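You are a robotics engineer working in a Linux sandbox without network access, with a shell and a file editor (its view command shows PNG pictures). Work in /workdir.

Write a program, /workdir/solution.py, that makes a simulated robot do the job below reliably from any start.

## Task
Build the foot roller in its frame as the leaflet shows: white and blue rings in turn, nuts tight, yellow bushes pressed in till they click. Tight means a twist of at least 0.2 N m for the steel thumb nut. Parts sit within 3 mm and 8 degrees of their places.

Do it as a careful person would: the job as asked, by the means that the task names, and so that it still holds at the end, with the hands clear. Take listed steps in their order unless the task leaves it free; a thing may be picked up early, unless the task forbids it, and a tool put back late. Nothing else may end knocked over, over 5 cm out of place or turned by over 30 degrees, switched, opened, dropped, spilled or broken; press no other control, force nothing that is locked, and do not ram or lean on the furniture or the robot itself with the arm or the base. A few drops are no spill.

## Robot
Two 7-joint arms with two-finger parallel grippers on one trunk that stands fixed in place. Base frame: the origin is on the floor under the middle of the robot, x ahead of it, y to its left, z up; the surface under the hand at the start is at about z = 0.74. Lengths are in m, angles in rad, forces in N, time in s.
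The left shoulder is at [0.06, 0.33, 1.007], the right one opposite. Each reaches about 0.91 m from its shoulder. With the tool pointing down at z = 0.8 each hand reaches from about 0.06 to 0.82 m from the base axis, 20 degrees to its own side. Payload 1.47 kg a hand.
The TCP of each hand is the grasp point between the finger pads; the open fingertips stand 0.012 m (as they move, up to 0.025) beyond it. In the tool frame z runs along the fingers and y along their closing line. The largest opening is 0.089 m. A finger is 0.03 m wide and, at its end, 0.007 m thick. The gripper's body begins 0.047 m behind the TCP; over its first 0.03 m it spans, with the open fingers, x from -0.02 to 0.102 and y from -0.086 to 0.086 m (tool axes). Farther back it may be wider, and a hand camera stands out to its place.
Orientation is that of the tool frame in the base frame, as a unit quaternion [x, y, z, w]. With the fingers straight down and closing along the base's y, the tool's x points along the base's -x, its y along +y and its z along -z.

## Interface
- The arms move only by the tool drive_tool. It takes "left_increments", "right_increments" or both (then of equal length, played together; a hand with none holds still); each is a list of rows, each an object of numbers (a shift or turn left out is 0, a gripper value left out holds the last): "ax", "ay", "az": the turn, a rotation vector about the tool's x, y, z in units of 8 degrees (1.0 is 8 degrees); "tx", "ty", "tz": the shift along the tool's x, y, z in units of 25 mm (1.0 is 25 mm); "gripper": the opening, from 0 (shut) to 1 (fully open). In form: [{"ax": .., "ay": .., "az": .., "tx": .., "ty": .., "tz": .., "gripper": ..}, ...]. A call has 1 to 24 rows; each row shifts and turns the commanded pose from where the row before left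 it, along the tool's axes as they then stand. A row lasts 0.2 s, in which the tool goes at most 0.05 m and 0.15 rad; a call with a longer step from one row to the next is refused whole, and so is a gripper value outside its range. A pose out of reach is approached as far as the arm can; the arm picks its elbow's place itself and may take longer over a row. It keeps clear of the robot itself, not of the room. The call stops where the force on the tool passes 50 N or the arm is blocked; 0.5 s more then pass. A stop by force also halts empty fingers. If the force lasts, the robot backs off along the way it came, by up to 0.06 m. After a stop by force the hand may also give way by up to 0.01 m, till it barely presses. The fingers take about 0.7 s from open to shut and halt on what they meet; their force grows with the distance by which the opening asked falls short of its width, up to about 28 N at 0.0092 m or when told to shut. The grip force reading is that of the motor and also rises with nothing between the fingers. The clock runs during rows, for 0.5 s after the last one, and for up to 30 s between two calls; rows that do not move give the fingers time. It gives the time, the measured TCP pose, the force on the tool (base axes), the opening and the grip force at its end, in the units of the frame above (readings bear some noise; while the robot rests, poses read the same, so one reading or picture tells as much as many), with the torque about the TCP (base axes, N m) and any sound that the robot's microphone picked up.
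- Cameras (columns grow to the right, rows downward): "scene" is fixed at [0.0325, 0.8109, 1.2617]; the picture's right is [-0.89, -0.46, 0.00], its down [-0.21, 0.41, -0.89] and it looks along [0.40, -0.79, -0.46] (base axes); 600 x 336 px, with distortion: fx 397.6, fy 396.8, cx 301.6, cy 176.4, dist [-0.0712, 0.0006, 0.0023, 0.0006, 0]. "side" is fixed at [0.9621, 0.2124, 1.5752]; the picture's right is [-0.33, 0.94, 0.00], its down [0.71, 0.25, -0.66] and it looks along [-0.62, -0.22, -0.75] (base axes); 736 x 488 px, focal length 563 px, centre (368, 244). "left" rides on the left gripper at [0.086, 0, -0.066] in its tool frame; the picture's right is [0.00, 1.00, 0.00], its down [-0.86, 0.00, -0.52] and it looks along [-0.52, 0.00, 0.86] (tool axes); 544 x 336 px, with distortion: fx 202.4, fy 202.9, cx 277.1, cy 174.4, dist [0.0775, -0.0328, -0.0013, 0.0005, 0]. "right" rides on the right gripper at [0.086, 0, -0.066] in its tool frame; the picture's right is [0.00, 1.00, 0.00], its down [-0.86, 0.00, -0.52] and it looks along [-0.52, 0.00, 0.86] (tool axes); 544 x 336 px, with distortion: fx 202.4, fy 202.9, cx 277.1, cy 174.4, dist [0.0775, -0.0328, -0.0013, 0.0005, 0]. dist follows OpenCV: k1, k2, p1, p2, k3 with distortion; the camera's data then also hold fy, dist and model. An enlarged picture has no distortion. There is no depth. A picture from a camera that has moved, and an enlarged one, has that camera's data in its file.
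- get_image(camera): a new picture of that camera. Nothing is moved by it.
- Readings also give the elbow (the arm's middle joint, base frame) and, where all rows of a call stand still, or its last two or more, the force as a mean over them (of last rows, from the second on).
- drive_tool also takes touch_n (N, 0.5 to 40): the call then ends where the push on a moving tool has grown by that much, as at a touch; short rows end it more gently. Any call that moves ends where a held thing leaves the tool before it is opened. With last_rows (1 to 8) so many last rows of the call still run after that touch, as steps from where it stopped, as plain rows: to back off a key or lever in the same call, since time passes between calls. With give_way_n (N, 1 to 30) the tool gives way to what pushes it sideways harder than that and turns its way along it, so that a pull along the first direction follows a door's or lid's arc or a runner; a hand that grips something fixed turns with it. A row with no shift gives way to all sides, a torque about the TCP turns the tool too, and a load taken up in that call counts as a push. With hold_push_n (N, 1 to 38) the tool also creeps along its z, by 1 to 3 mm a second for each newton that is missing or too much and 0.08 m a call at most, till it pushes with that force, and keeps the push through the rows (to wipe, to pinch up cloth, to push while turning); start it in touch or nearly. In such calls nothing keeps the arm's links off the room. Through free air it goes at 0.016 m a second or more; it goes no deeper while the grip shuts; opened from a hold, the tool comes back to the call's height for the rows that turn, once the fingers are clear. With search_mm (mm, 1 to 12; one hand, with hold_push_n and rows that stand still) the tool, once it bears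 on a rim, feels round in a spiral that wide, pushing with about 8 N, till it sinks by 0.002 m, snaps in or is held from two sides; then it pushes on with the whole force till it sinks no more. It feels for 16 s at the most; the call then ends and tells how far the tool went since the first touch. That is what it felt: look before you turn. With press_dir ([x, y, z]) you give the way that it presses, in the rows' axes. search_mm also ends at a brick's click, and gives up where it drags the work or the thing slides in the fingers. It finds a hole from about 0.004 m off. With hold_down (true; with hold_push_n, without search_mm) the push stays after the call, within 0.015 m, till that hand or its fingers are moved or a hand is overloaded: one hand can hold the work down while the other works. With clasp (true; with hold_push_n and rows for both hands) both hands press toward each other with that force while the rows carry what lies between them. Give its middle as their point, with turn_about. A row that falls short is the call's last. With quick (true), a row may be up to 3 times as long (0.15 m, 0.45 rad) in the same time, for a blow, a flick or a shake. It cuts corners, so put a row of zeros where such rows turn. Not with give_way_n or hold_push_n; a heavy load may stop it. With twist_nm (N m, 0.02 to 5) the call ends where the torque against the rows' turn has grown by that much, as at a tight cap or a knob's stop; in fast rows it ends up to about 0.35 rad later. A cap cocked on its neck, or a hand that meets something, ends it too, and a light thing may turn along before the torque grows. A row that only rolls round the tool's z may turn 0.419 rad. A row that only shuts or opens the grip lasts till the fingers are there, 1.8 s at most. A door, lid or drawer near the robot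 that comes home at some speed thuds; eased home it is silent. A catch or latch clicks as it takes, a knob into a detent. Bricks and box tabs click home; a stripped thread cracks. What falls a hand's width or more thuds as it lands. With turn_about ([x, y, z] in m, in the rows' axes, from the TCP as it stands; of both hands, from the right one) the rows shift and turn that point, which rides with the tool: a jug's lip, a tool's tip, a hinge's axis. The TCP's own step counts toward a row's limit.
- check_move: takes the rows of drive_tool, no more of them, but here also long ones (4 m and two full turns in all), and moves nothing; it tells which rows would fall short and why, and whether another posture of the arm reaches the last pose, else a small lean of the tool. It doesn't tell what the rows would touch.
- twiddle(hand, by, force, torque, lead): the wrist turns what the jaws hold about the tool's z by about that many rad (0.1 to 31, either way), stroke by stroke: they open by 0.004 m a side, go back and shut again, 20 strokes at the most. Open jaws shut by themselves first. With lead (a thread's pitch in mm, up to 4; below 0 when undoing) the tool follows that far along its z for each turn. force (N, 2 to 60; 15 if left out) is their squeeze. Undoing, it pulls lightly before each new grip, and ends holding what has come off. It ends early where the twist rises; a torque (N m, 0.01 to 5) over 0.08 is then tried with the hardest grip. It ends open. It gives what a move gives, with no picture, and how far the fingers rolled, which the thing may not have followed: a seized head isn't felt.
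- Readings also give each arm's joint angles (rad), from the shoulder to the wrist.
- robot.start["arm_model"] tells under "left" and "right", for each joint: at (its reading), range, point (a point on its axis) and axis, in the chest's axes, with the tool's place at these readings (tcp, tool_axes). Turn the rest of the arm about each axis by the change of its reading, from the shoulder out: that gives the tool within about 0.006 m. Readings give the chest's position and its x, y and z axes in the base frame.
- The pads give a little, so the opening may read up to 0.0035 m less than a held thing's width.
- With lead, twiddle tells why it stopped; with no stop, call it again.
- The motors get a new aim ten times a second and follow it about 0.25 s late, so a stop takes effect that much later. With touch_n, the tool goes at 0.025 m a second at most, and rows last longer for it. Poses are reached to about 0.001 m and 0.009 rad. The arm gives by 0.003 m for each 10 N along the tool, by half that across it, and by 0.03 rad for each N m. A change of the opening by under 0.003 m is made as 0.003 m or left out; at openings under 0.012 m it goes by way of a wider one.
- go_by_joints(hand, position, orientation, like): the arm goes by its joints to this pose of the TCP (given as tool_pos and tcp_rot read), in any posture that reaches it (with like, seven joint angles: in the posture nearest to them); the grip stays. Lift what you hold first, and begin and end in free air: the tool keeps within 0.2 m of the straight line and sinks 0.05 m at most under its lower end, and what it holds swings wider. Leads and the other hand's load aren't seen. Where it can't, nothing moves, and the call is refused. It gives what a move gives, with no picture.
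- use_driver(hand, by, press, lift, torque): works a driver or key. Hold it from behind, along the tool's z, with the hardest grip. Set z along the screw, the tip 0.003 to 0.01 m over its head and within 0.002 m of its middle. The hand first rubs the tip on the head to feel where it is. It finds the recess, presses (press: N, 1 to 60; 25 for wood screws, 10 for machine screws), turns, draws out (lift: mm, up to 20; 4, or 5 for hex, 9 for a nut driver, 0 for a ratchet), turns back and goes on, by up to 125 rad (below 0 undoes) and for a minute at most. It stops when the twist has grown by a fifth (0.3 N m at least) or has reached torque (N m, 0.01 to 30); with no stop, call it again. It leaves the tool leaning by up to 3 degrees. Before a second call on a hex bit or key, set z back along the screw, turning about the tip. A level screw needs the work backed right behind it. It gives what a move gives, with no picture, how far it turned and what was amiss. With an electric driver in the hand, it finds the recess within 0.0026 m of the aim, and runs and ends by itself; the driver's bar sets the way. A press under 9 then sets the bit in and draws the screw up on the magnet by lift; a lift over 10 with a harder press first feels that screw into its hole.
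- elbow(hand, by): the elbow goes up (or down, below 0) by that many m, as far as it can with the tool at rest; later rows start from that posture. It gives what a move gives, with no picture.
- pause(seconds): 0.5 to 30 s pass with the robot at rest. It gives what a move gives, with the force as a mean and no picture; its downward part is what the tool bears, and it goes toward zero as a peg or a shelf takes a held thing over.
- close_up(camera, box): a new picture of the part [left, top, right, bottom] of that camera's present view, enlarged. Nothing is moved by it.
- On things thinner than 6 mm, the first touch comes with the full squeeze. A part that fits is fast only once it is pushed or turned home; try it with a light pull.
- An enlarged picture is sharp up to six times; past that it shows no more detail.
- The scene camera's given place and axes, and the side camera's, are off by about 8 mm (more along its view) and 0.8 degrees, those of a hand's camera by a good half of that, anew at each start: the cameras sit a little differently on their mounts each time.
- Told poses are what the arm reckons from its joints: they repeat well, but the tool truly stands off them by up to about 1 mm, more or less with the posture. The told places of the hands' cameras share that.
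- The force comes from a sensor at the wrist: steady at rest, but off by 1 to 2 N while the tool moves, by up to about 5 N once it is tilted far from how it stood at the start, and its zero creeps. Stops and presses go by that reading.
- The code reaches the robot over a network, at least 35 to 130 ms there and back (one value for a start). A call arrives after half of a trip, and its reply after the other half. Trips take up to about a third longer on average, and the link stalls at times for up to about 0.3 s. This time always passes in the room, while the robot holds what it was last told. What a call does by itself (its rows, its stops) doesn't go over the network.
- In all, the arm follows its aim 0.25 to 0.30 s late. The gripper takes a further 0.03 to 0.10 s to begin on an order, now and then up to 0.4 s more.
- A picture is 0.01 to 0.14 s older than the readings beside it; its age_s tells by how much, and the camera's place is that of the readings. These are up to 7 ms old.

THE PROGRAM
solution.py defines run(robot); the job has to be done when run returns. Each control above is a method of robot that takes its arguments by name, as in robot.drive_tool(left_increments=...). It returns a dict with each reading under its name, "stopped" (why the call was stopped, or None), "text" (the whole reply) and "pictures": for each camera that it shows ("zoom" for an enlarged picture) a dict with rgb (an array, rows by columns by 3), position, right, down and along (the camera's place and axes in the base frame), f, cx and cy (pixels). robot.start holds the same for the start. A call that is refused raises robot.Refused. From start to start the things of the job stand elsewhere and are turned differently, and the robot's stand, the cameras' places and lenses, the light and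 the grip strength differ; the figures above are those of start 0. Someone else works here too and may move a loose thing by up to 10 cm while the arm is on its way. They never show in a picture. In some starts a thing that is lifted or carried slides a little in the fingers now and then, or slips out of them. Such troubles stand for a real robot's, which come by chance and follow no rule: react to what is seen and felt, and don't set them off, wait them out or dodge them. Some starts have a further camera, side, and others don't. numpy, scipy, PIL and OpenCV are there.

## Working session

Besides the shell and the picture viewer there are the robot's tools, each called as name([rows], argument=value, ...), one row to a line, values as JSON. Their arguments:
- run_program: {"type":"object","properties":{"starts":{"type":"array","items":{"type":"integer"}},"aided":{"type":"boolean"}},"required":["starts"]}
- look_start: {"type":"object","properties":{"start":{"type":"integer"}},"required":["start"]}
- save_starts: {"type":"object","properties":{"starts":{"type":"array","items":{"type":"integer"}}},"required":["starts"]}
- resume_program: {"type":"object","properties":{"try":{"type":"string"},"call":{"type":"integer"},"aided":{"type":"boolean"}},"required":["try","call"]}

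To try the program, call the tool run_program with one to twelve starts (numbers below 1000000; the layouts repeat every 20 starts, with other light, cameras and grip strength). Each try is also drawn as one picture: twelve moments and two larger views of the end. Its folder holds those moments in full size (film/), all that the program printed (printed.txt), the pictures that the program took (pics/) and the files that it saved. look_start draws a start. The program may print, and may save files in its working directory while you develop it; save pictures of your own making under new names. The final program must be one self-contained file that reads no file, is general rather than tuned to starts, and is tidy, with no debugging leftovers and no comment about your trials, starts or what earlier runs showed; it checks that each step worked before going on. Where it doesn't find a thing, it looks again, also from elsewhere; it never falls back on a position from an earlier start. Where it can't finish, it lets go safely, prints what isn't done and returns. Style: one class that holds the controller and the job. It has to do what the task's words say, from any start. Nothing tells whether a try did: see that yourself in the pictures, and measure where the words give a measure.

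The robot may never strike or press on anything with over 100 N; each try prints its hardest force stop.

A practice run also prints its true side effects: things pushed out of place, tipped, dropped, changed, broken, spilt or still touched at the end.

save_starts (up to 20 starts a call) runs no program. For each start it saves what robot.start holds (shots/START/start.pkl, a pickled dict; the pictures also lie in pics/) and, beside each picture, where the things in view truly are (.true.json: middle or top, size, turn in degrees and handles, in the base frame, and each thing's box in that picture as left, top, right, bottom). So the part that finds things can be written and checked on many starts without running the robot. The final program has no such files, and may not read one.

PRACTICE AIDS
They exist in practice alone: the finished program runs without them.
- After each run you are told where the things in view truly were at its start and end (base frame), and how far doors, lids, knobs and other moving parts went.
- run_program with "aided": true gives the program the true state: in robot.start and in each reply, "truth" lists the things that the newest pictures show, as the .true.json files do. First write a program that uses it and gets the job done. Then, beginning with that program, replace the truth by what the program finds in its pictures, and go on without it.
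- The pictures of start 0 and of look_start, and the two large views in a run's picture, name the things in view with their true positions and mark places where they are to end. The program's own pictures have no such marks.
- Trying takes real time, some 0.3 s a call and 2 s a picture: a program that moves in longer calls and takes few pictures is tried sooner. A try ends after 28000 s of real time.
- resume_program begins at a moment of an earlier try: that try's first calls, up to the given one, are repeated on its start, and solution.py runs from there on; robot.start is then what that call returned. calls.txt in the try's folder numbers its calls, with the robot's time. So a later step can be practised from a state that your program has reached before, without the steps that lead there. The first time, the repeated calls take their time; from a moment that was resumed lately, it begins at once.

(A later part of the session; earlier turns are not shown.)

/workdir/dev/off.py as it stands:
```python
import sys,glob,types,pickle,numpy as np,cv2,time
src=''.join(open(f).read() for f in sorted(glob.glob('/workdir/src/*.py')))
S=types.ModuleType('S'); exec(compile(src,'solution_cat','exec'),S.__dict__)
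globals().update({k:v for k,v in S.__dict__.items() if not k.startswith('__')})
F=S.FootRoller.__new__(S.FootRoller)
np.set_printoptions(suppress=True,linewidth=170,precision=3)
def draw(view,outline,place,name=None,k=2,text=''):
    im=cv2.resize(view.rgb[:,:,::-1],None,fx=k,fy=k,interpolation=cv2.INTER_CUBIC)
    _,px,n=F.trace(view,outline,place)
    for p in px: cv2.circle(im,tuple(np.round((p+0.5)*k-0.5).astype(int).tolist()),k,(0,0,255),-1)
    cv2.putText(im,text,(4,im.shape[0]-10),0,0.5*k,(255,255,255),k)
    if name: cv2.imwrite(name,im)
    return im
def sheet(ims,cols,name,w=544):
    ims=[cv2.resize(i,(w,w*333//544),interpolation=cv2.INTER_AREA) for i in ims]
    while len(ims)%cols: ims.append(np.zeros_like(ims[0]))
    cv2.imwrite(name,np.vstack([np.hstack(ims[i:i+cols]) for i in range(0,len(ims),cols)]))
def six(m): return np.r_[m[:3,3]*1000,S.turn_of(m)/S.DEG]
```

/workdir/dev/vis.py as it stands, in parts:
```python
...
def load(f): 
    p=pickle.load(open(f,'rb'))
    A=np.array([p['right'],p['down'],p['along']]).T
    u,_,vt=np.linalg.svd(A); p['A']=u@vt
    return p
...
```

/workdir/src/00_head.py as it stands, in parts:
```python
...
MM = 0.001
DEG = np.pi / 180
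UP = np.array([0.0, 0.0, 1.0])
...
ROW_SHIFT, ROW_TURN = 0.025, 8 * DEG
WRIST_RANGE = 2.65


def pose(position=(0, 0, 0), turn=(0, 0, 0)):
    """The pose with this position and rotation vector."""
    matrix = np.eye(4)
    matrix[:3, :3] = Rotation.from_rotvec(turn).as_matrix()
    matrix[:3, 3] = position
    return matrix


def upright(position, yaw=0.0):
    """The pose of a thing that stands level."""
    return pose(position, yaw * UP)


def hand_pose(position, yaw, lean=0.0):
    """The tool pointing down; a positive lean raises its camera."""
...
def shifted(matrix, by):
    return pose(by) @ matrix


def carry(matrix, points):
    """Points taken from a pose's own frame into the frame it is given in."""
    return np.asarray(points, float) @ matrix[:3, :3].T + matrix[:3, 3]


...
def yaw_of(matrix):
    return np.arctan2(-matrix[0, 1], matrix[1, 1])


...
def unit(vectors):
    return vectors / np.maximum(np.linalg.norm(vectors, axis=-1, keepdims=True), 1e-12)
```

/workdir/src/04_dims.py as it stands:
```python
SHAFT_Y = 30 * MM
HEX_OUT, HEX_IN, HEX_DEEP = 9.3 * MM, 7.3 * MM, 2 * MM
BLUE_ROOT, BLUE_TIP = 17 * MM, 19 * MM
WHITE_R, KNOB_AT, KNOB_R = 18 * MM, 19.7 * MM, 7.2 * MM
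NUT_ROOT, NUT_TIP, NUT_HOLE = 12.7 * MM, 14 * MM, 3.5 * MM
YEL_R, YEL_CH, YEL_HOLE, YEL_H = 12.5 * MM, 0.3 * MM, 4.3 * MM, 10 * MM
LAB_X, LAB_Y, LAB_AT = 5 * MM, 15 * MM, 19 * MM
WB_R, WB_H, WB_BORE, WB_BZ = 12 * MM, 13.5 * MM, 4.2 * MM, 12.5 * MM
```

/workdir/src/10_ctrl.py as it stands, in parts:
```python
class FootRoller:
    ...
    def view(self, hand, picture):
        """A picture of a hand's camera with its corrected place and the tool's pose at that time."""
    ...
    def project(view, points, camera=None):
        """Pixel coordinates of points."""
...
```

View /workdir/start0/pics/000_scene.png

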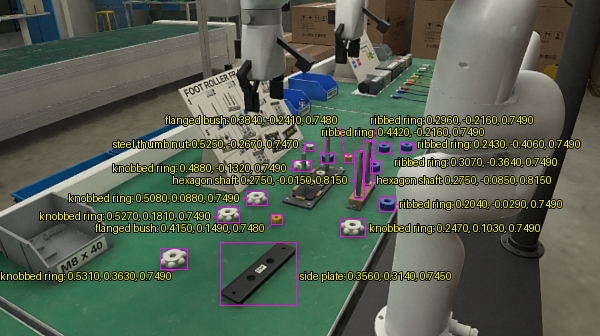

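```bash
cd /workdir; rm src/04_dims.py; cat > src/05_shapes.py <<'E'
# ---------------------------------------------------------------------- the shapes of the parts
# An outline is a function of the eye's place. It gives points on the part's visible edges with the
# edges' directions, six numbers a row, in the part's own frame, whose origin is the middle of its top.

def polygon(radii, angles, centre=(0, 0)):
    return np.stack([radii * np.cos(angles), radii * np.sin(angles)], -1) + centre


def circle(radius, centre=(0, 0), corners=36):
    return polygon(radius, np.arange(corners) * 2 * np.pi / corners, centre)


def rectangle(half_x, half_y, centre=(0, 0)):
    return np.array([[1, 1], [-1, 1], [-1, -1], [1, -1]]) * (half_x, half_y) + centre


def ribbed(root, tip, count):
    angles = (np.arange(count)[:, None] + (-0.35, -0.135, 0.135, 0.35)) * 2 * np.pi / count
    return polygon(np.tile((root, tip, tip, root), count), angles.ravel())


def rim(eye, corners, z, face=(1, 0), pieces=1):
    """The seen part of a level edge that borders a face which looks (upward, outward) by so much."""
    sides = np.roll(corners, -1, 0) - corners
    flat = (corners[:, None] + sides[:, None] * ((np.arange(pieces) + 0.5) / pieces)[:, None]).reshape(-1, 2)
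    points = np.column_stack([flat, np.full(len(flat), z)])
    along = np.column_stack([unit(sides).repeat(pieces, 0), np.zeros(len(flat))])
    normals = unit(face[0] * UP + face[1] * np.cross(along, UP))
    return np.hstack([points, along])[np.sum(normals * unit(eye - points), 1) > 0.1]


def flanks(eye, radius, low, high, centre=(0, 0), pieces=4):
    """The two sides of an upright cylinder as they stand out against the background."""
    toward = eye[:2] - centre
    angles = np.arctan2(toward[1], toward[0]) + np.array([-1, 1]) * np.arccos(radius / np.hypot(*toward).clip(radius))
    return np.array([[*spot, z, 0, 0, 1] for spot in polygon(radius, angles, centre)
                     for z in np.linspace(low, high, pieces + 2)[1:-1]])


def hexagon_hole(eye):
    return np.vstack([rim(eye, circle(9.55 * MM, corners=6), 0, pieces=5),
                      rim(eye, circle(7.17 * MM, corners=6), -2 * MM, (1, -1), pieces=8)])


def blue_outline(eye):
    return np.vstack([hexagon_hole(eye), rim(eye, ribbed(17.1 * MM, 19.1 * MM, 18), 0)])


def white_outline(eye):
    edges = [hexagon_hole(eye), rim(eye, circle(18.55 * MM), 0)]
    for spot in polygon(19.8 * MM, (30 + 60 * np.arange(6)) * DEG):
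        knob = np.array([*spot, -9 * MM])
        sight = unit(eye - knob)
        across = unit(np.cross(sight, UP + 1e-6))
        spokes = circle(1, corners=18) @ np.array([across, np.cross(sight, across)])
        points = knob + 7.27 * MM * spokes
        level_with_top = points - sight * points[:, 2:] / max(sight[2], 0.05)
        seen = np.minimum(np.hypot(*points[:, :2].T), np.hypot(*level_with_top[:, :2].T)) > 20 * MM
        edges.append(np.hstack([points, np.cross(sight, spokes)])[seen])
    return np.vstack(edges)


def nut_outline(eye):
    return np.vstack([rim(eye, ribbed(12.55 * MM, 13.7 * MM, 20), 0), rim(eye, circle(3.35 * MM), 0)])


def bush_outline(eye):
    return np.vstack([rim(eye, circle(12.54 * MM), -0.35 * MM), rim(eye, circle(4.2 * MM, corners=24), 0),
                      rim(eye, circle(12.54 * MM), -9.5 * MM, (0, 1)), flanks(eye, 12.54 * MM, -9.5 * MM, 0)])


def plate_outline(eye):
    edge, foot = (rim(eye, rectangle(PL_X, PL_Y), z, (0, way), pieces=24) for z, way in ((0, -1), (-PL_FOOT, 1)))
    edges = [rim(eye, rectangle(PL_LX, PL_LY), 0, pieces=10), edge[np.abs(edge[:, :2]).min(1) < 17 * MM],
             edge[np.abs(edge[:, 0]) < 84 * MM], foot[np.abs(foot[:, 0]) < 84 * MM]]
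    for x in (-1, 1):
        edges += [rim(eye, circle(PL_BIG, (x * SHAFT_Y, 0), 24), -PL_BZ, (1, -1)),
                  rim(eye, circle(PL_SMALL, (x * POST_Y, 0), 16), -PL_SZ, (1, -1))]
    return np.vstack(edges)


def shaft_outline(eye):
    collar = rim(eye, circle(11 * MM), -SH_COL)
    sight = unit(eye[:2])
    hidden = (np.abs(collar[:, :2] @ (sight[1], -sight[0])) < 7.5 * MM) & (collar[:, :2] @ sight < 0)
    return np.vstack([rim(eye, circle(SH_TIP, corners=16), 0), flanks(eye, SH_PIN, -23 * MM, -3 * MM, pieces=10),
                      collar[~hidden], rim(eye, circle(11 * MM), -SH_LOW, (0, 1))])


def frame_outline(eye):
    """The frame's label and white bushes; its origin is the middle of the lower plate's top."""
    edges = [rim(eye, rectangle(5.08 * MM, 15.08 * MM, (-19 * MM, 0)), 0, pieces=12)]
    for centre in ((0, -SHAFT_Y), (0, SHAFT_Y)):
        bush = circle(12.03 * MM, centre)
        edges += [rim(eye, bush, 0, (0, 1)), rim(eye, bush, 13.45 * MM, (0, -1)),
                  flanks(eye, 12.03 * MM, 0, 13.45 * MM, centre),
                  rim(eye, circle(4.1 * MM, centre, 24), 12.35 * MM, (1, -1))]
    return np.vstack(edges)


def part_kind(name, outline, height, half, width, hold, period, hand_turn=0):
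    """Sizes in mm: half its footprint, its width in the grip, the fingertips' height over its underside.

    Angles in degrees: the turn after which it looks the same, and the tool's yaw against its own.
    """
    return SimpleNamespace(name=name, outline=outline, height=height * MM, half=np.array(half) * MM,
                           width=width * MM, hold=hold * MM, period=period * DEG, hand_turn=hand_turn * DEG)


SHAFT = part_kind("shaft", shaft_outline, 136, (11, 11), 12, 78, 60)
WHITE = part_kind("white ring", white_outline, 18, (27, 27), 49, 4, 60, 30)
BLUE = part_kind("blue ring", blue_outline, 18, (19, 19), 37, 4, 60, 30)
PLATE = part_kind("top plate", plate_outline, 11, (90, 23), 46, 2.5, 180)
NUT = part_kind("thumb nut", nut_outline, 15, (14, 14), 27, 4, 18, 9)
BUSH = part_kind("yellow bush", bush_outline, 16, (12.5, 12.5), 25, 7.5, 15)


E
cat > src/03_dims.py <<'E'
PL_X, PL_Y, PL_FOOT, PL_LX, PL_LY, PL_BIG, PL_BZ, PL_SMALL, PL_SZ = np.array([90, 23, 11, 11, 6, 8, 1, 3.5, 1]) * MM
SH_COL, SH_LOW, SH_TIP, SH_PIN = np.array([119, 123, 2.5, 4]) * MM
E
python3 - <<'E'
s=open('/workdir/src/00_head.py').read()
s=s.replace('''WRIST_RANGE = 2.65
''','''WRIST_RANGE = 2.65

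# The bench, mapped in square cells.
TABLE_Z = 0.74
CELL = 2 * MM
MAP_X, MAP_Y = np.arange(0.1, 1.0, CELL), np.arange(-0.74, 0.74, CELL)

# The frame, from the middle of its lower plate's top; y runs along it.
FRAME_Z = 14 * MM
SHAFT_Y, POST_Y = 30 * MM, 76 * MM
COLLAR_TOP, PLATE_TOP, SHAFT_TOP, STUD_TOP = 18 * MM, 121 * MM, 137 * MM, 139 * MM
JIG_HALF = np.array([39, 116]) * MM

# The shafts' stand.
STAND_HALF = np.array([20, 68]) * MM
STAND_PITCH, STAND_TOP, STORED_SHAFT_TOP = 35 * MM, 20 * MM, 143 * MM
''')
open('/workdir/src/00_head.py','w').write(s)
E
cat > src/30_find.py <<'E'

    # ------------------------------------------------------------------ finding things on the bench

    def chart(self, view):
        """Maps of the bench that tell where a picture shows each colour."""
        spots = np.stack(np.meshgrid(MAP_X, MAP_Y, [TABLE_Z + 12 * MM], indexing="ij"), -1)[:, :, 0]
        pixels = self.project(view, spots).astype(np.float32)
        sight = unit(spots - view.camera[:3, 3])
        seen = ((sight @ view.camera[:3, 2] > 0.55) & (sight[..., 2] < -0.5)
                & np.all((pixels > 1) & (pixels < np.array(view.rgb.shape[1::-1]) - 2), -1))
        if self.built:
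            box = [(*corner, z) for corner in rectangle(30 * MM, self.built[0]) for z in (0, self.built[1])]
            cover = np.zeros(view.rgb.shape[:2], np.uint8)
            hull = cv2.convexHull(self.project(view, carry(self.frame[view.hand], box)).astype(np.int32))
            seen &= cv2.remap(cv2.fillConvexPoly(cover, hull, 1), pixels, None, cv2.INTER_NEAREST) == 0
        smooth = cv2.GaussianBlur(view.rgb.astype(np.float32), (0, 0), 0.6) + 4
        colour = cv2.remap(smooth, pixels, None, cv2.INTER_LINEAR)
        red, green, blue = colour.transpose(2, 0, 1)
        mat = seen & (green > 1.3 * red) & (green > 1.03 * blue)
        light = colour.mean(2) / (np.median(colour.mean(2)[mat]) if mat.any() else 100)
        ring = seen & (blue > 1.25 * green) & (blue > 1.7 * red)
        yellow = seen & (red > 2.1 * blue) & (green > 1.7 * blue) & (red > 0.9 * green)
        tan = seen & ~yellow & (red > 1.3 * blue) & (red > 0.95 * green) & (light > 1)
        grey = seen & ~(mat | ring | yellow | tan)
        return SimpleNamespace(seen=seen, mat=mat, blue=ring, yellow=yellow, tan=tan, grey=grey,
                               white=grey & (light > 1.35), steel=grey & (light > 0.75), dark=grey & (light < 1.1))

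    @staticmethod
    def share_in(mask, half, hollow=(0, 0), yaw=None):
        """For each cell, the share of a mask in a ring about it or, with a yaw, in a rectangular frame."""
        steps = np.arange(-int(np.hypot(*half) / CELL), int(np.hypot(*half) / CELL) + 1) * CELL
        x, y = np.meshgrid(steps, steps, indexing="ij")
        if yaw is None:
            kernel = (np.hypot(x, y) <= half[0]) & (np.hypot(x, y) >= hollow[0])
        else:
            x, y = np.abs(x * np.cos(yaw) + y * np.sin(yaw)), np.abs(y * np.cos(yaw) - x * np.sin(yaw))
            kernel = (x <= half[0]) & (y <= half[1]) & ((x >= hollow[0]) | (y >= hollow[1]))
        return cv2.filter2D(mask.astype(np.float32), -1, (kernel / kernel.sum()).astype(np.float32))

    def best_block(self, chart, mask, half, yaws, prior=1.0):
        """The best place for a rectangle of one colour with the mat round it, and its score."""
        best = (0.0, np.eye(4))
        for yaw in yaws:
            scores = prior * self.share_in(mask, half, yaw=yaw) * self.share_in(chart.mat, half + 16 * MM, half + 4 * MM, yaw)
            row, column = np.unravel_index(scores.argmax(), scores.shape)
            if scores[row, column] > best[0]:
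                best = (scores[row, column], upright((MAP_X[row], MAP_Y[column], TABLE_Z), yaw))
        return best

    def spot_frame(self, chart):
        """The frame's rough pose and a score for it: a dark block with white marks in its middle."""
        marks = np.minimum(self.share_in(chart.white, (25 * MM, 45 * MM), yaw=0) / 0.1, 1)
        dark = np.minimum(self.share_in(chart.dark, JIG_HALF, yaw=0) / 0.4, 1)
        score, place = self.best_block(chart, chart.seen & ~chart.mat, JIG_HALF, np.arange(-30, 31, 5) * DEG, marks * dark)
        return score, shifted(place, FRAME_Z * UP)

    def spot_stand(self, chart):
        return self.best_block(chart, chart.tan, np.array([18, 55]) * MM, np.arange(-90, 90, 7.5) * DEG)

    def spot_parts(self, chart):
        """The loose parts that a chart shows."""
        things = []
        label = self.share_in(chart.white, (6 * MM, 0)) > 0.25
        if label.any():
            score, place = self.best_block(chart, chart.dark, PLATE.half, np.arange(0, 180, 7.5) * DEG, label)
            if score > 0.5:
                things.append(SimpleNamespace(kind=PLATE, pose=shifted(place, PLATE.height * UP), score=score))
        for kind, mask, hole, body in ((WHITE, chart.white, 8, 19), (BLUE, chart.blue, 8, 17),
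                                       (BUSH, chart.yellow, 5, 11), (NUT, chart.steel, 4, 11)):
            margin = kind.half + 11 * MM, kind.half + 4 * MM
            scores = self.share_in(mask, (body * MM, 0), (hole * MM, 0)) - self.share_in(mask, *margin)
            scores = cv2.GaussianBlur(scores, (0, 0), 1) * (self.share_in(chart.mat, *margin) > 0.35)
            for row, column in np.argwhere((scores > 0.55) & (scores == maximum_filter(scores, 15))):
                place = upright((MAP_X[row], MAP_Y[column], TABLE_Z + kind.height))
                things.append(SimpleNamespace(kind=kind, pose=place, score=scores[row, column]))
        return things
E
cat > dev/t_find.py <<'E'
from off import *
cals={(s,h):x for s,h,x in pickle.load(open('dev/cals.pkl','rb'))}
F.built=None
NM={'ribbed ring':'blue ring','knobbed ring':'white ring','side plate':'top plate','flanged bush':'yellow bush','steel thumb nut':'thumb nut'}
for st in (3,9,13):
    d=pickle.load(open(f'runs/007_start{st}/data.pkl','rb'))
    for k,v in d.items():
        if k[-5:]=='first' or 'sur' in k or 'w steel' in k or 'w side' in k:
            x=cals[st,v.hand]
            if k[-5:]!='first': v.camera=v.told@pose(x[:3],x[3:6])
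            t=time.time(); c=F.chart(v); s=f'{st} {k[:12]}: '
            sc,p=F.spot_frame(c); s+=f'frame {sc:.2f} {np.round((p[:2,3]-d["J"][:2])*1000)} {yaw_of(p)/DEG:.0f}; '
            sc,p=F.spot_stand(c); s+=f'stand {sc:.2f} {np.round((p[:2,3]-d["J"][:2]+[.13,0])*1000)} {yaw_of(p)/DEG:.0f}; '
            t1=time.time()
            for th in F.spot_parts(c):
                ds=[np.linalg.norm(np.array(a['centre'][:2])-th.pose[:2,3]) for a in d['truth'] if NM.get(a['name'])==th.kind.name]
                e=min(ds)*1000; s+=f'{th.kind.name[:2]}{th.score*100:.0f}/{e:.0f} ' if e<25 else f'!{th.kind.name[:2]}{th.score*100:.0f}@{np.round((th.pose[:2,3]-d["J"][:2])*1000)} '
            print(s,f'{time.time()-t1:.1f}s')
E
python3 dev/t_find.py
```

```text
3 rightfirst: frame 0.94 [-7.  0.] -0; stand 0.46 [-9.  8.] -0; to85/6 wh96/9 wh84/7 !wh59@[ 181. -250.] !wh60@[ 233. -268.] !wh74@[233. 148.] bl97/7 bl95/7 bl95/8 bl97/7 bl97/5 ye91/8 ye93/8 !th57@[-229.   74.] !th58@[-227. -474.] !th97@[-157. -116.] !th76@[-143.   48.] !th57@[-131.  -60.] th93/6 !th56@[-33. 104.] !th62@[  19. -104.] !th56@[ 19. 104.] !th58@[ 175. -256.] !th59@[247. 166.]  1.7s
3 rightsur0: frame 0.94 [1. 0.] -0; stand 0.53 [ -1. -18.] -0; to63/8 wh94/2 wh96/3 wh95/2 wh96/2 !wh62@[229. 138.] !wh63@[ 285. -310.] bl92/1 bl98/1 bl97/1 bl95/1 bl96/1 !bl79@[ 291. -442.] ye95/1 ye92/1 !th58@[-221. -396.] !th58@[-221.  196.] !th95@[-151. -120.] !th74@[-141.  -34.] th96/1 !th71@[ -25. -102.] !th58@[  27. -104.] !th57@[ 27. 102.] !th55@[105. 328.] !th60@[ 183. -260.] !th57@[ 289. -558.] !th56@[ 293. -322.]  1.3s
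3 rightsur1: frame 0.89 [ 1. -6.] -0; stand 0.50 [-1.  6.] -0; wh58/17 bl98/1 bl80/4 bl97/1 bl95/1 bl97/1 !bl56@[ 291. -448.] !bl71@[ 293. -736.] ye93/1 ye94/1 !th59@[-221. -676.] !th58@[-219.  -86.] !th94@[-151. -118.] !th72@[-139.  -24.] !th71@[-137.   48.] !th67@[-123.  -62.] !th74@[-63. 130.] th89/1 !th59@[-27.  14.] !th59@[-23.  96.] !th65@[  27. -108.] !th59@[27. 98.] !th61@[ 287. -552.]  1.4s
3 rightw steel: frame 0.90 [1. 0.] -0; stand 0.50 [-3.  4.] -0; to54/16 wh95/4 bl77/4 bl86/1 bl98/1 bl87/1 bl95/1 ye95/1 !th56@[-219.  -64.] !th60@[-217. -466.] !th58@[-217. -340.] !th58@[-217.   60.] !th60@[-215.  192.] !th88@[-151. -120.] !th70@[-145.  -28.] !th68@[-141.   46.] !th66@[-43. -24.] th94/1 !th64@[-27. 100.] !th72@[ -25. -102.] !th73@[ 11. 164.] !th61@[  27. -106.] !th60@[ 27. 102.]  1.6s
3 leftfirst: frame 0.96 [-3.  2.] -0; stand 0.54 [-7. -2.] -0; to80/7 wh96/14 wh98/6 wh96/12 wh98/7 wh97/9 !wh64@[ 185. -254.] !wh84@[239. 138.] !wh62@[ 241. -304.] bl82/9 bl98/4 bl97/4 bl88/6 bl98/3 ye95/7 ye97/3 !th59@[-229.  302.] !th98@[-159. -122.] th93/6 !th56@[-31. 108.] !th56@[ 207. -286.] !th61@[ 247. -314.]  1.8s
3 leftsur0: frame 0.94 [1. 4.] -0; stand 0.58 [-1. -2.] -0; to74/5 wh98/3 wh97/2 wh97/2 wh98/1 wh98/1 !wh60@[ 185. -246.] !wh68@[233. 132.] bl88/12 bl98/1 bl93/3 bl80/3 bl96/3 ye93/3 ye95/3 !th58@[-221.  422.] !th63@[-219.  -58.] !th61@[-141.  -42.] !th61@[-141.   36.] th78/2 !th66@[-25. 104.] !th58@[ 25. 106.] !th58@[  27. -102.] !th58@[ 183. -258.] !th55@[ 203. -284.] !th63@[281. 446.] !th66@[283. 550.]  1.8s
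3 leftsur1: frame 0.79 [ 1. 12.] -0; stand 0.51 [-1. -4.] -0; wh97/1 wh97/1 wh97/0 wh98/1 wh97/1 !wh57@[201. -58.] !wh59@[223. 124.] bl90/1 !th58@[-221.   60.] !th71@[-151. -114.] !th57@[-137.  -48.] !th61@[-27. 110.] !th63@[ 27. 110.] !th71@[283. 450.]  1.7s
3 leftw side p: frame 0.31 [-151.  156.] -0; stand 0.48 [-1. -2.] -0; to84/1 wh97/2 wh96/2 bl97/1 !th58@[-221.   28.] !th70@[-149. -122.] !th61@[-125.   66.]  1.7s
9 rightfirst: frame 0.96 [-1.  4.] -0; stand 0.52 [-3.  6.] -0; to82/2 wh97/4 wh96/6 wh96/4 wh98/3 !wh66@[241. 156.] !wh66@[ 287. -302.] bl60/5 bl95/9 bl86/14 bl98/9 bl91/12 !bl60@[ 285. -424.] ye94/7 !th67@[-221. -300.] !th58@[-221. -148.] !th70@[-221.  -48.] !th55@[-221.  120.] !th56@[-221.  144.] !th57@[-221.  160.] !th68@[-221.  316.] !th60@[-145.   40.] !th66@[-31.   4.] !th98@[ -29. -170.] !th67@[-25. -96.] !th64@[-25. 108.] th98/9 !th61@[ 189. -230.] !th59@[ 295. -316.]  1.5s
9 rightsur0: frame 0.97 [-1. -2.] -0; stand 0.50 [ -3. -10.] -0; to77/6 wh95/4 wh90/1 wh96/0 wh97/1 !wh57@[ 197. -230.] !wh62@[245. 158.] !wh57@[275. 178.] !wh64@[ 279. -276.] bl64/7 bl97/1 bl90/1 bl98/1 bl95/0 !bl79@[ 289. -440.] ye95/1 ye92/2 !th73@[-229. -262.] !th59@[-223. -402.] !th64@[-223.  200.] !th55@[-169. -640.] !th69@[-145.   40.] !th62@[-141.  -36.] !th98@[ -27. -178.] !th60@[ -23. -102.] th98/2 !th55@[  25. -104.] !th80@[105. 396.] !th60@[ 195. -238.] !th58@[281. 186.]  1.8s
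9 rightsur1: frame 0.93 [-1. -6.] -0; stand 0.49 [-1.  6.] -0; wh97/2 !wh56@[ 199. -230.] !wh56@[229.  70.] bl95/1 bl98/1 bl97/1 bl98/1 bl98/0 ye94/1 !th62@[-223. -298.] !th61@[-223.  -38.] !th81@[-141.  -22.] !th78@[-139.   50.] !th72@[-121.  -62.] !th64@[-29.  18.] !th98@[ -27. -176.] !th57@[-27. 100.] !th64@[ -25. -108.] th99/0 !th62@[  25. -108.] !th58@[ 25. 100.]  1.8s
9 rightw steel: frame 0.17 [ -11. -140.] -10; stand 0.26 [ -1. -28.] -0; bl81/2 bl94/1 bl96/1 bl94/1 ye91/2 !th67@[-219. -590.] !th61@[-145.  -16.] !th95@[ -29. -174.] !th75@[ -25. -108.] th93/2 !th71@[  25. -108.]  1.8s
9 leftfirst: frame 0.97 [-9.  8.] -0; stand 0.14 [-9.  4.] -0; to71/12 wh98/12 wh97/10 wh98/11 wh98/8 !wh62@[ 185. -224.] wh98/8 !wh66@[239. 150.] bl77/14 bl79/14 bl86/14 ye91/13 ye94/12 !th75@[-233.  -88.] !th69@[-231.   84.] !th58@[-229.   58.] !th66@[-229.  278.] !th59@[-229.  530.] !th79@[-151.  -40.] !th64@[-131.   70.] !th86@[ -39. -174.] !th61@[-35. -92.] !th64@[-33. 112.] !th57@[ 17. -96.] !th59@[ 17. 112.] !th57@[ 21. 646.] !th59@[ 49. 646.] !th60@[155. 644.] !th56@[ 183. -236.] !th59@[291. 442.] !th60@[303. 644.] !th64@[305. 600.]  1.6s
9 leftsur0: frame 0.98 [1. 0.] -0; stand 0.54 [-1. 10.] -0; to79/4 wh97/1 wh97/1 wh99/2 wh98/2 wh99/1 !wh61@[ 197. -232.] !wh68@[249. 150.] !wh66@[ 287. -330.] bl84/1 bl88/1 bl94/1 bl81/0 ye94/1 ye95/1 !th68@[-221.   10.] !th63@[-221.  196.] !th65@[-219.  408.] !th58@[-143.   32.] !th88@[ -27. -180.] !th58@[ -27. -100.] !th59@[-25. 104.] th98/4 !th62@[ -15. -148.] !th59@[  27. -104.] !th57@[ 27. 104.] !th56@[ 195. -242.] !th57@[ 215. -266.] !th68@[283. 458.] !th64@[287. 548.] !th61@[ 299. -350.]  1.6s
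9 leftsur1: frame 0.92 [1. 8.] -0; stand 0.55 [-1. -6.] -0; to84/2 wh98/2 wh98/2 wh98/2 wh98/1 ye70/9 !th65@[-221.   94.] !th58@[-219.  346.] !th56@[-219.  374.] !th79@[-141.   22.] !th71@[-137.  -50.] !th57@[-27. -16.] !th64@[-25. 108.] !th61@[-23. -98.] !th59@[  25. -100.] !th62@[ 27. 108.] !th55@[151. 640.] !th59@[203. -88.] !th68@[289. 448.] !th59@[289. 554.] !th59@[289. 736.]  1.8s
9 leftw side p: frame 0.24 [-103.  314.] 25; stand 0.23 [ 1. 46.] -7; to85/2 wh97/1 wh98/2 !th58@[-219.  118.] !th59@[-219.  438.] !th69@[-217.  -24.] !th60@[-217.   50.] !th69@[-217.  164.] !th57@[-217.  286.] !th55@[-217.  330.] !th59@[-217.  366.] !th58@[-217.  404.] !th56@[-217.  706.] !th63@[-73. 298.] !th65@[-25. 110.]  1.4s
13 rightfirst: frame 0.98 [-1. -2.] -0; stand 0.52 [-1.  2.] -0; to71/5 wh98/4 wh96/4 wh99/2 wh98/1 wh98/2 bl96/3 bl96/2 bl97/2 bl96/3 bl98/2 ye68/4 ye90/2 !th62@[-227. -348.] !th58@[-223.  140.] !th57@[-141.  -34.] !th74@[-137.   44.] !th63@[-127.  -64.] th99/3 !th56@[ -27. -106.] !th57@[-27. 102.] !th64@[  23. -106.] !th66@[ 23. 150.] !th67@[ 25. 100.] !th60@[29.  4.] !th98@[ 163. -194.]  1.8s
13 rightsur0: frame 0.97 [ 1. -2.] -0; stand 0.56 [ -1. -12.] -0; to89/6 wh83/5 wh97/1 wh98/2 wh98/1 wh98/0 !wh60@[ 219. -222.] !wh82@[271. 172.] !wh62@[ 275. -252.] bl98/2 bl96/0 bl97/0 bl97/2 bl98/2 !bl64@[ 287. -442.] ye91/1 ye59/1 !th58@[-221. -408.] !th58@[-221.  200.] !th64@[-165.  164.] !th62@[-143.  -32.] !th62@[-141.  146.] !th61@[-125.  -64.] th99/1 !th68@[ -25. -104.] !th56@[  27. -106.] !th55@[ 27. 102.] !th98@[ 163. -192.] !th59@[277. 186.] !th58@[ 281. -472.] !th64@[ 287. -556.]  1.8s
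13 rightsur1: frame 0.93 [ 1. -6.] -0; stand 0.55 [-1.  4.] -0; wh61/12 wh98/0 !wh70@[247.  84.] !wh55@[ 261. -234.] bl97/2 bl98/0 bl97/0 bl96/0 bl90/2 !bl67@[ 287. -740.] ye92/1 ye76/4 !th58@[-221. -690.] !th57@[-221.  -80.] !th71@[-145.  138.] !th85@[-139.  -22.] !th84@[-139.   50.] !th72@[-129.  -62.] th98/1 !th57@[-33. 130.] !th64@[ -25. -108.] !th57@[25. 98.] !th63@[  27. -108.] !th97@[ 165. -190.] !th60@[ 281. -468.] !th62@[ 285. -552.]  1.7s
13 rightw steel: frame 0.27 [ -9. -22.] 5; stand 0.56 [-1.  6.] -0; bl98/1 bl97/0 bl78/3 ye96/1 !th61@[-221.  -94.] !th82@[-151.  130.] !th61@[-141.  -24.] !th71@[-139.   52.] th97/1 !th63@[ -25. -110.] !th60@[-21.  42.]  1.7s
13 leftfirst: frame 0.98 [ 7. -2.] -0; stand 0.56 [ 7. -2.] -0; to65/1 wh97/9 wh98/10 wh97/10 wh98/11 wh98/11 bl95/7 bl80/8 bl72/11 bl79/11 bl96/10 ye82/6 ye94/8 !th58@[-217. -170.] !th58@[-211.  356.] !th58@[-131.   32.] !th65@[-129.  -46.] !th62@[-119.   62.] th99/7 !th58@[ -21. -106.] !th55@[-19. 102.] !th69@[  33. -156.] !th62@[ 33. 102.] !th96@[ 173. -200.]  1.8s
13 leftsur0: frame 0.97 [-1.  0.] -0; stand 0.56 [-1. 12.] -0; to88/4 wh98/1 wh62/8 wh97/0 wh98/1 wh98/0 !wh63@[ 219. -216.] !wh56@[ 219. -186.] !wh85@[261. 164.] !wh56@[ 265. -270.] bl94/2 bl80/2 bl96/2 bl85/2 bl97/2 ye92/3 ye87/2 !th60@[-221. -230.] !th59@[-221.  418.] !th58@[-143.   34.] !th71@[-133.  354.] !th62@[-123.   64.] !th71@[-117.  340.] th99/1 !th59@[-27. 102.] !th63@[ -11. -150.] !th59@[ 25. 104.] !th57@[  27. -102.] !th97@[ 163. -192.] !th58@[ 239. -254.] !th61@[ 269. -280.]  1.8s
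13 leftsur1: frame 0.80 [1. 6.] -0; stand 0.55 [-1. -4.] -0; to84/3 wh97/1 wh97/0 wh98/1 wh98/0 !wh80@[259. 156.] bl81/3 !th63@[-221.   50.] !th60@[-221.  698.] !th72@[-139.   24.] !th63@[-137.  -48.] !th60@[-137.  640.] !th85@[-121.   64.] !th56@[-27. -96.] !th56@[-25. 108.] !th61@[ 27. 110.] !th63@[ 97. 348.] !th57@[223. -68.]  1.9s
13 leftw side p: frame 0.52 [ 1. 50.] -0; stand 0.05 [145.  56.] -82; to86/1 wh96/2 wh97/1 wh97/1 wh95/3 !wh67@[245.  72.] !th56@[-205.  326.] !th55@[-131.  162.] !th62@[-61. 636.] !th60@[-23.  -2.] !th75@[-23. 176.] !th70@[ 31. 110.] !th59@[ 63. 636.] !th61@[241.  64.] !th58@[249. 146.] !th73@[251. 172.]  1.7s
```

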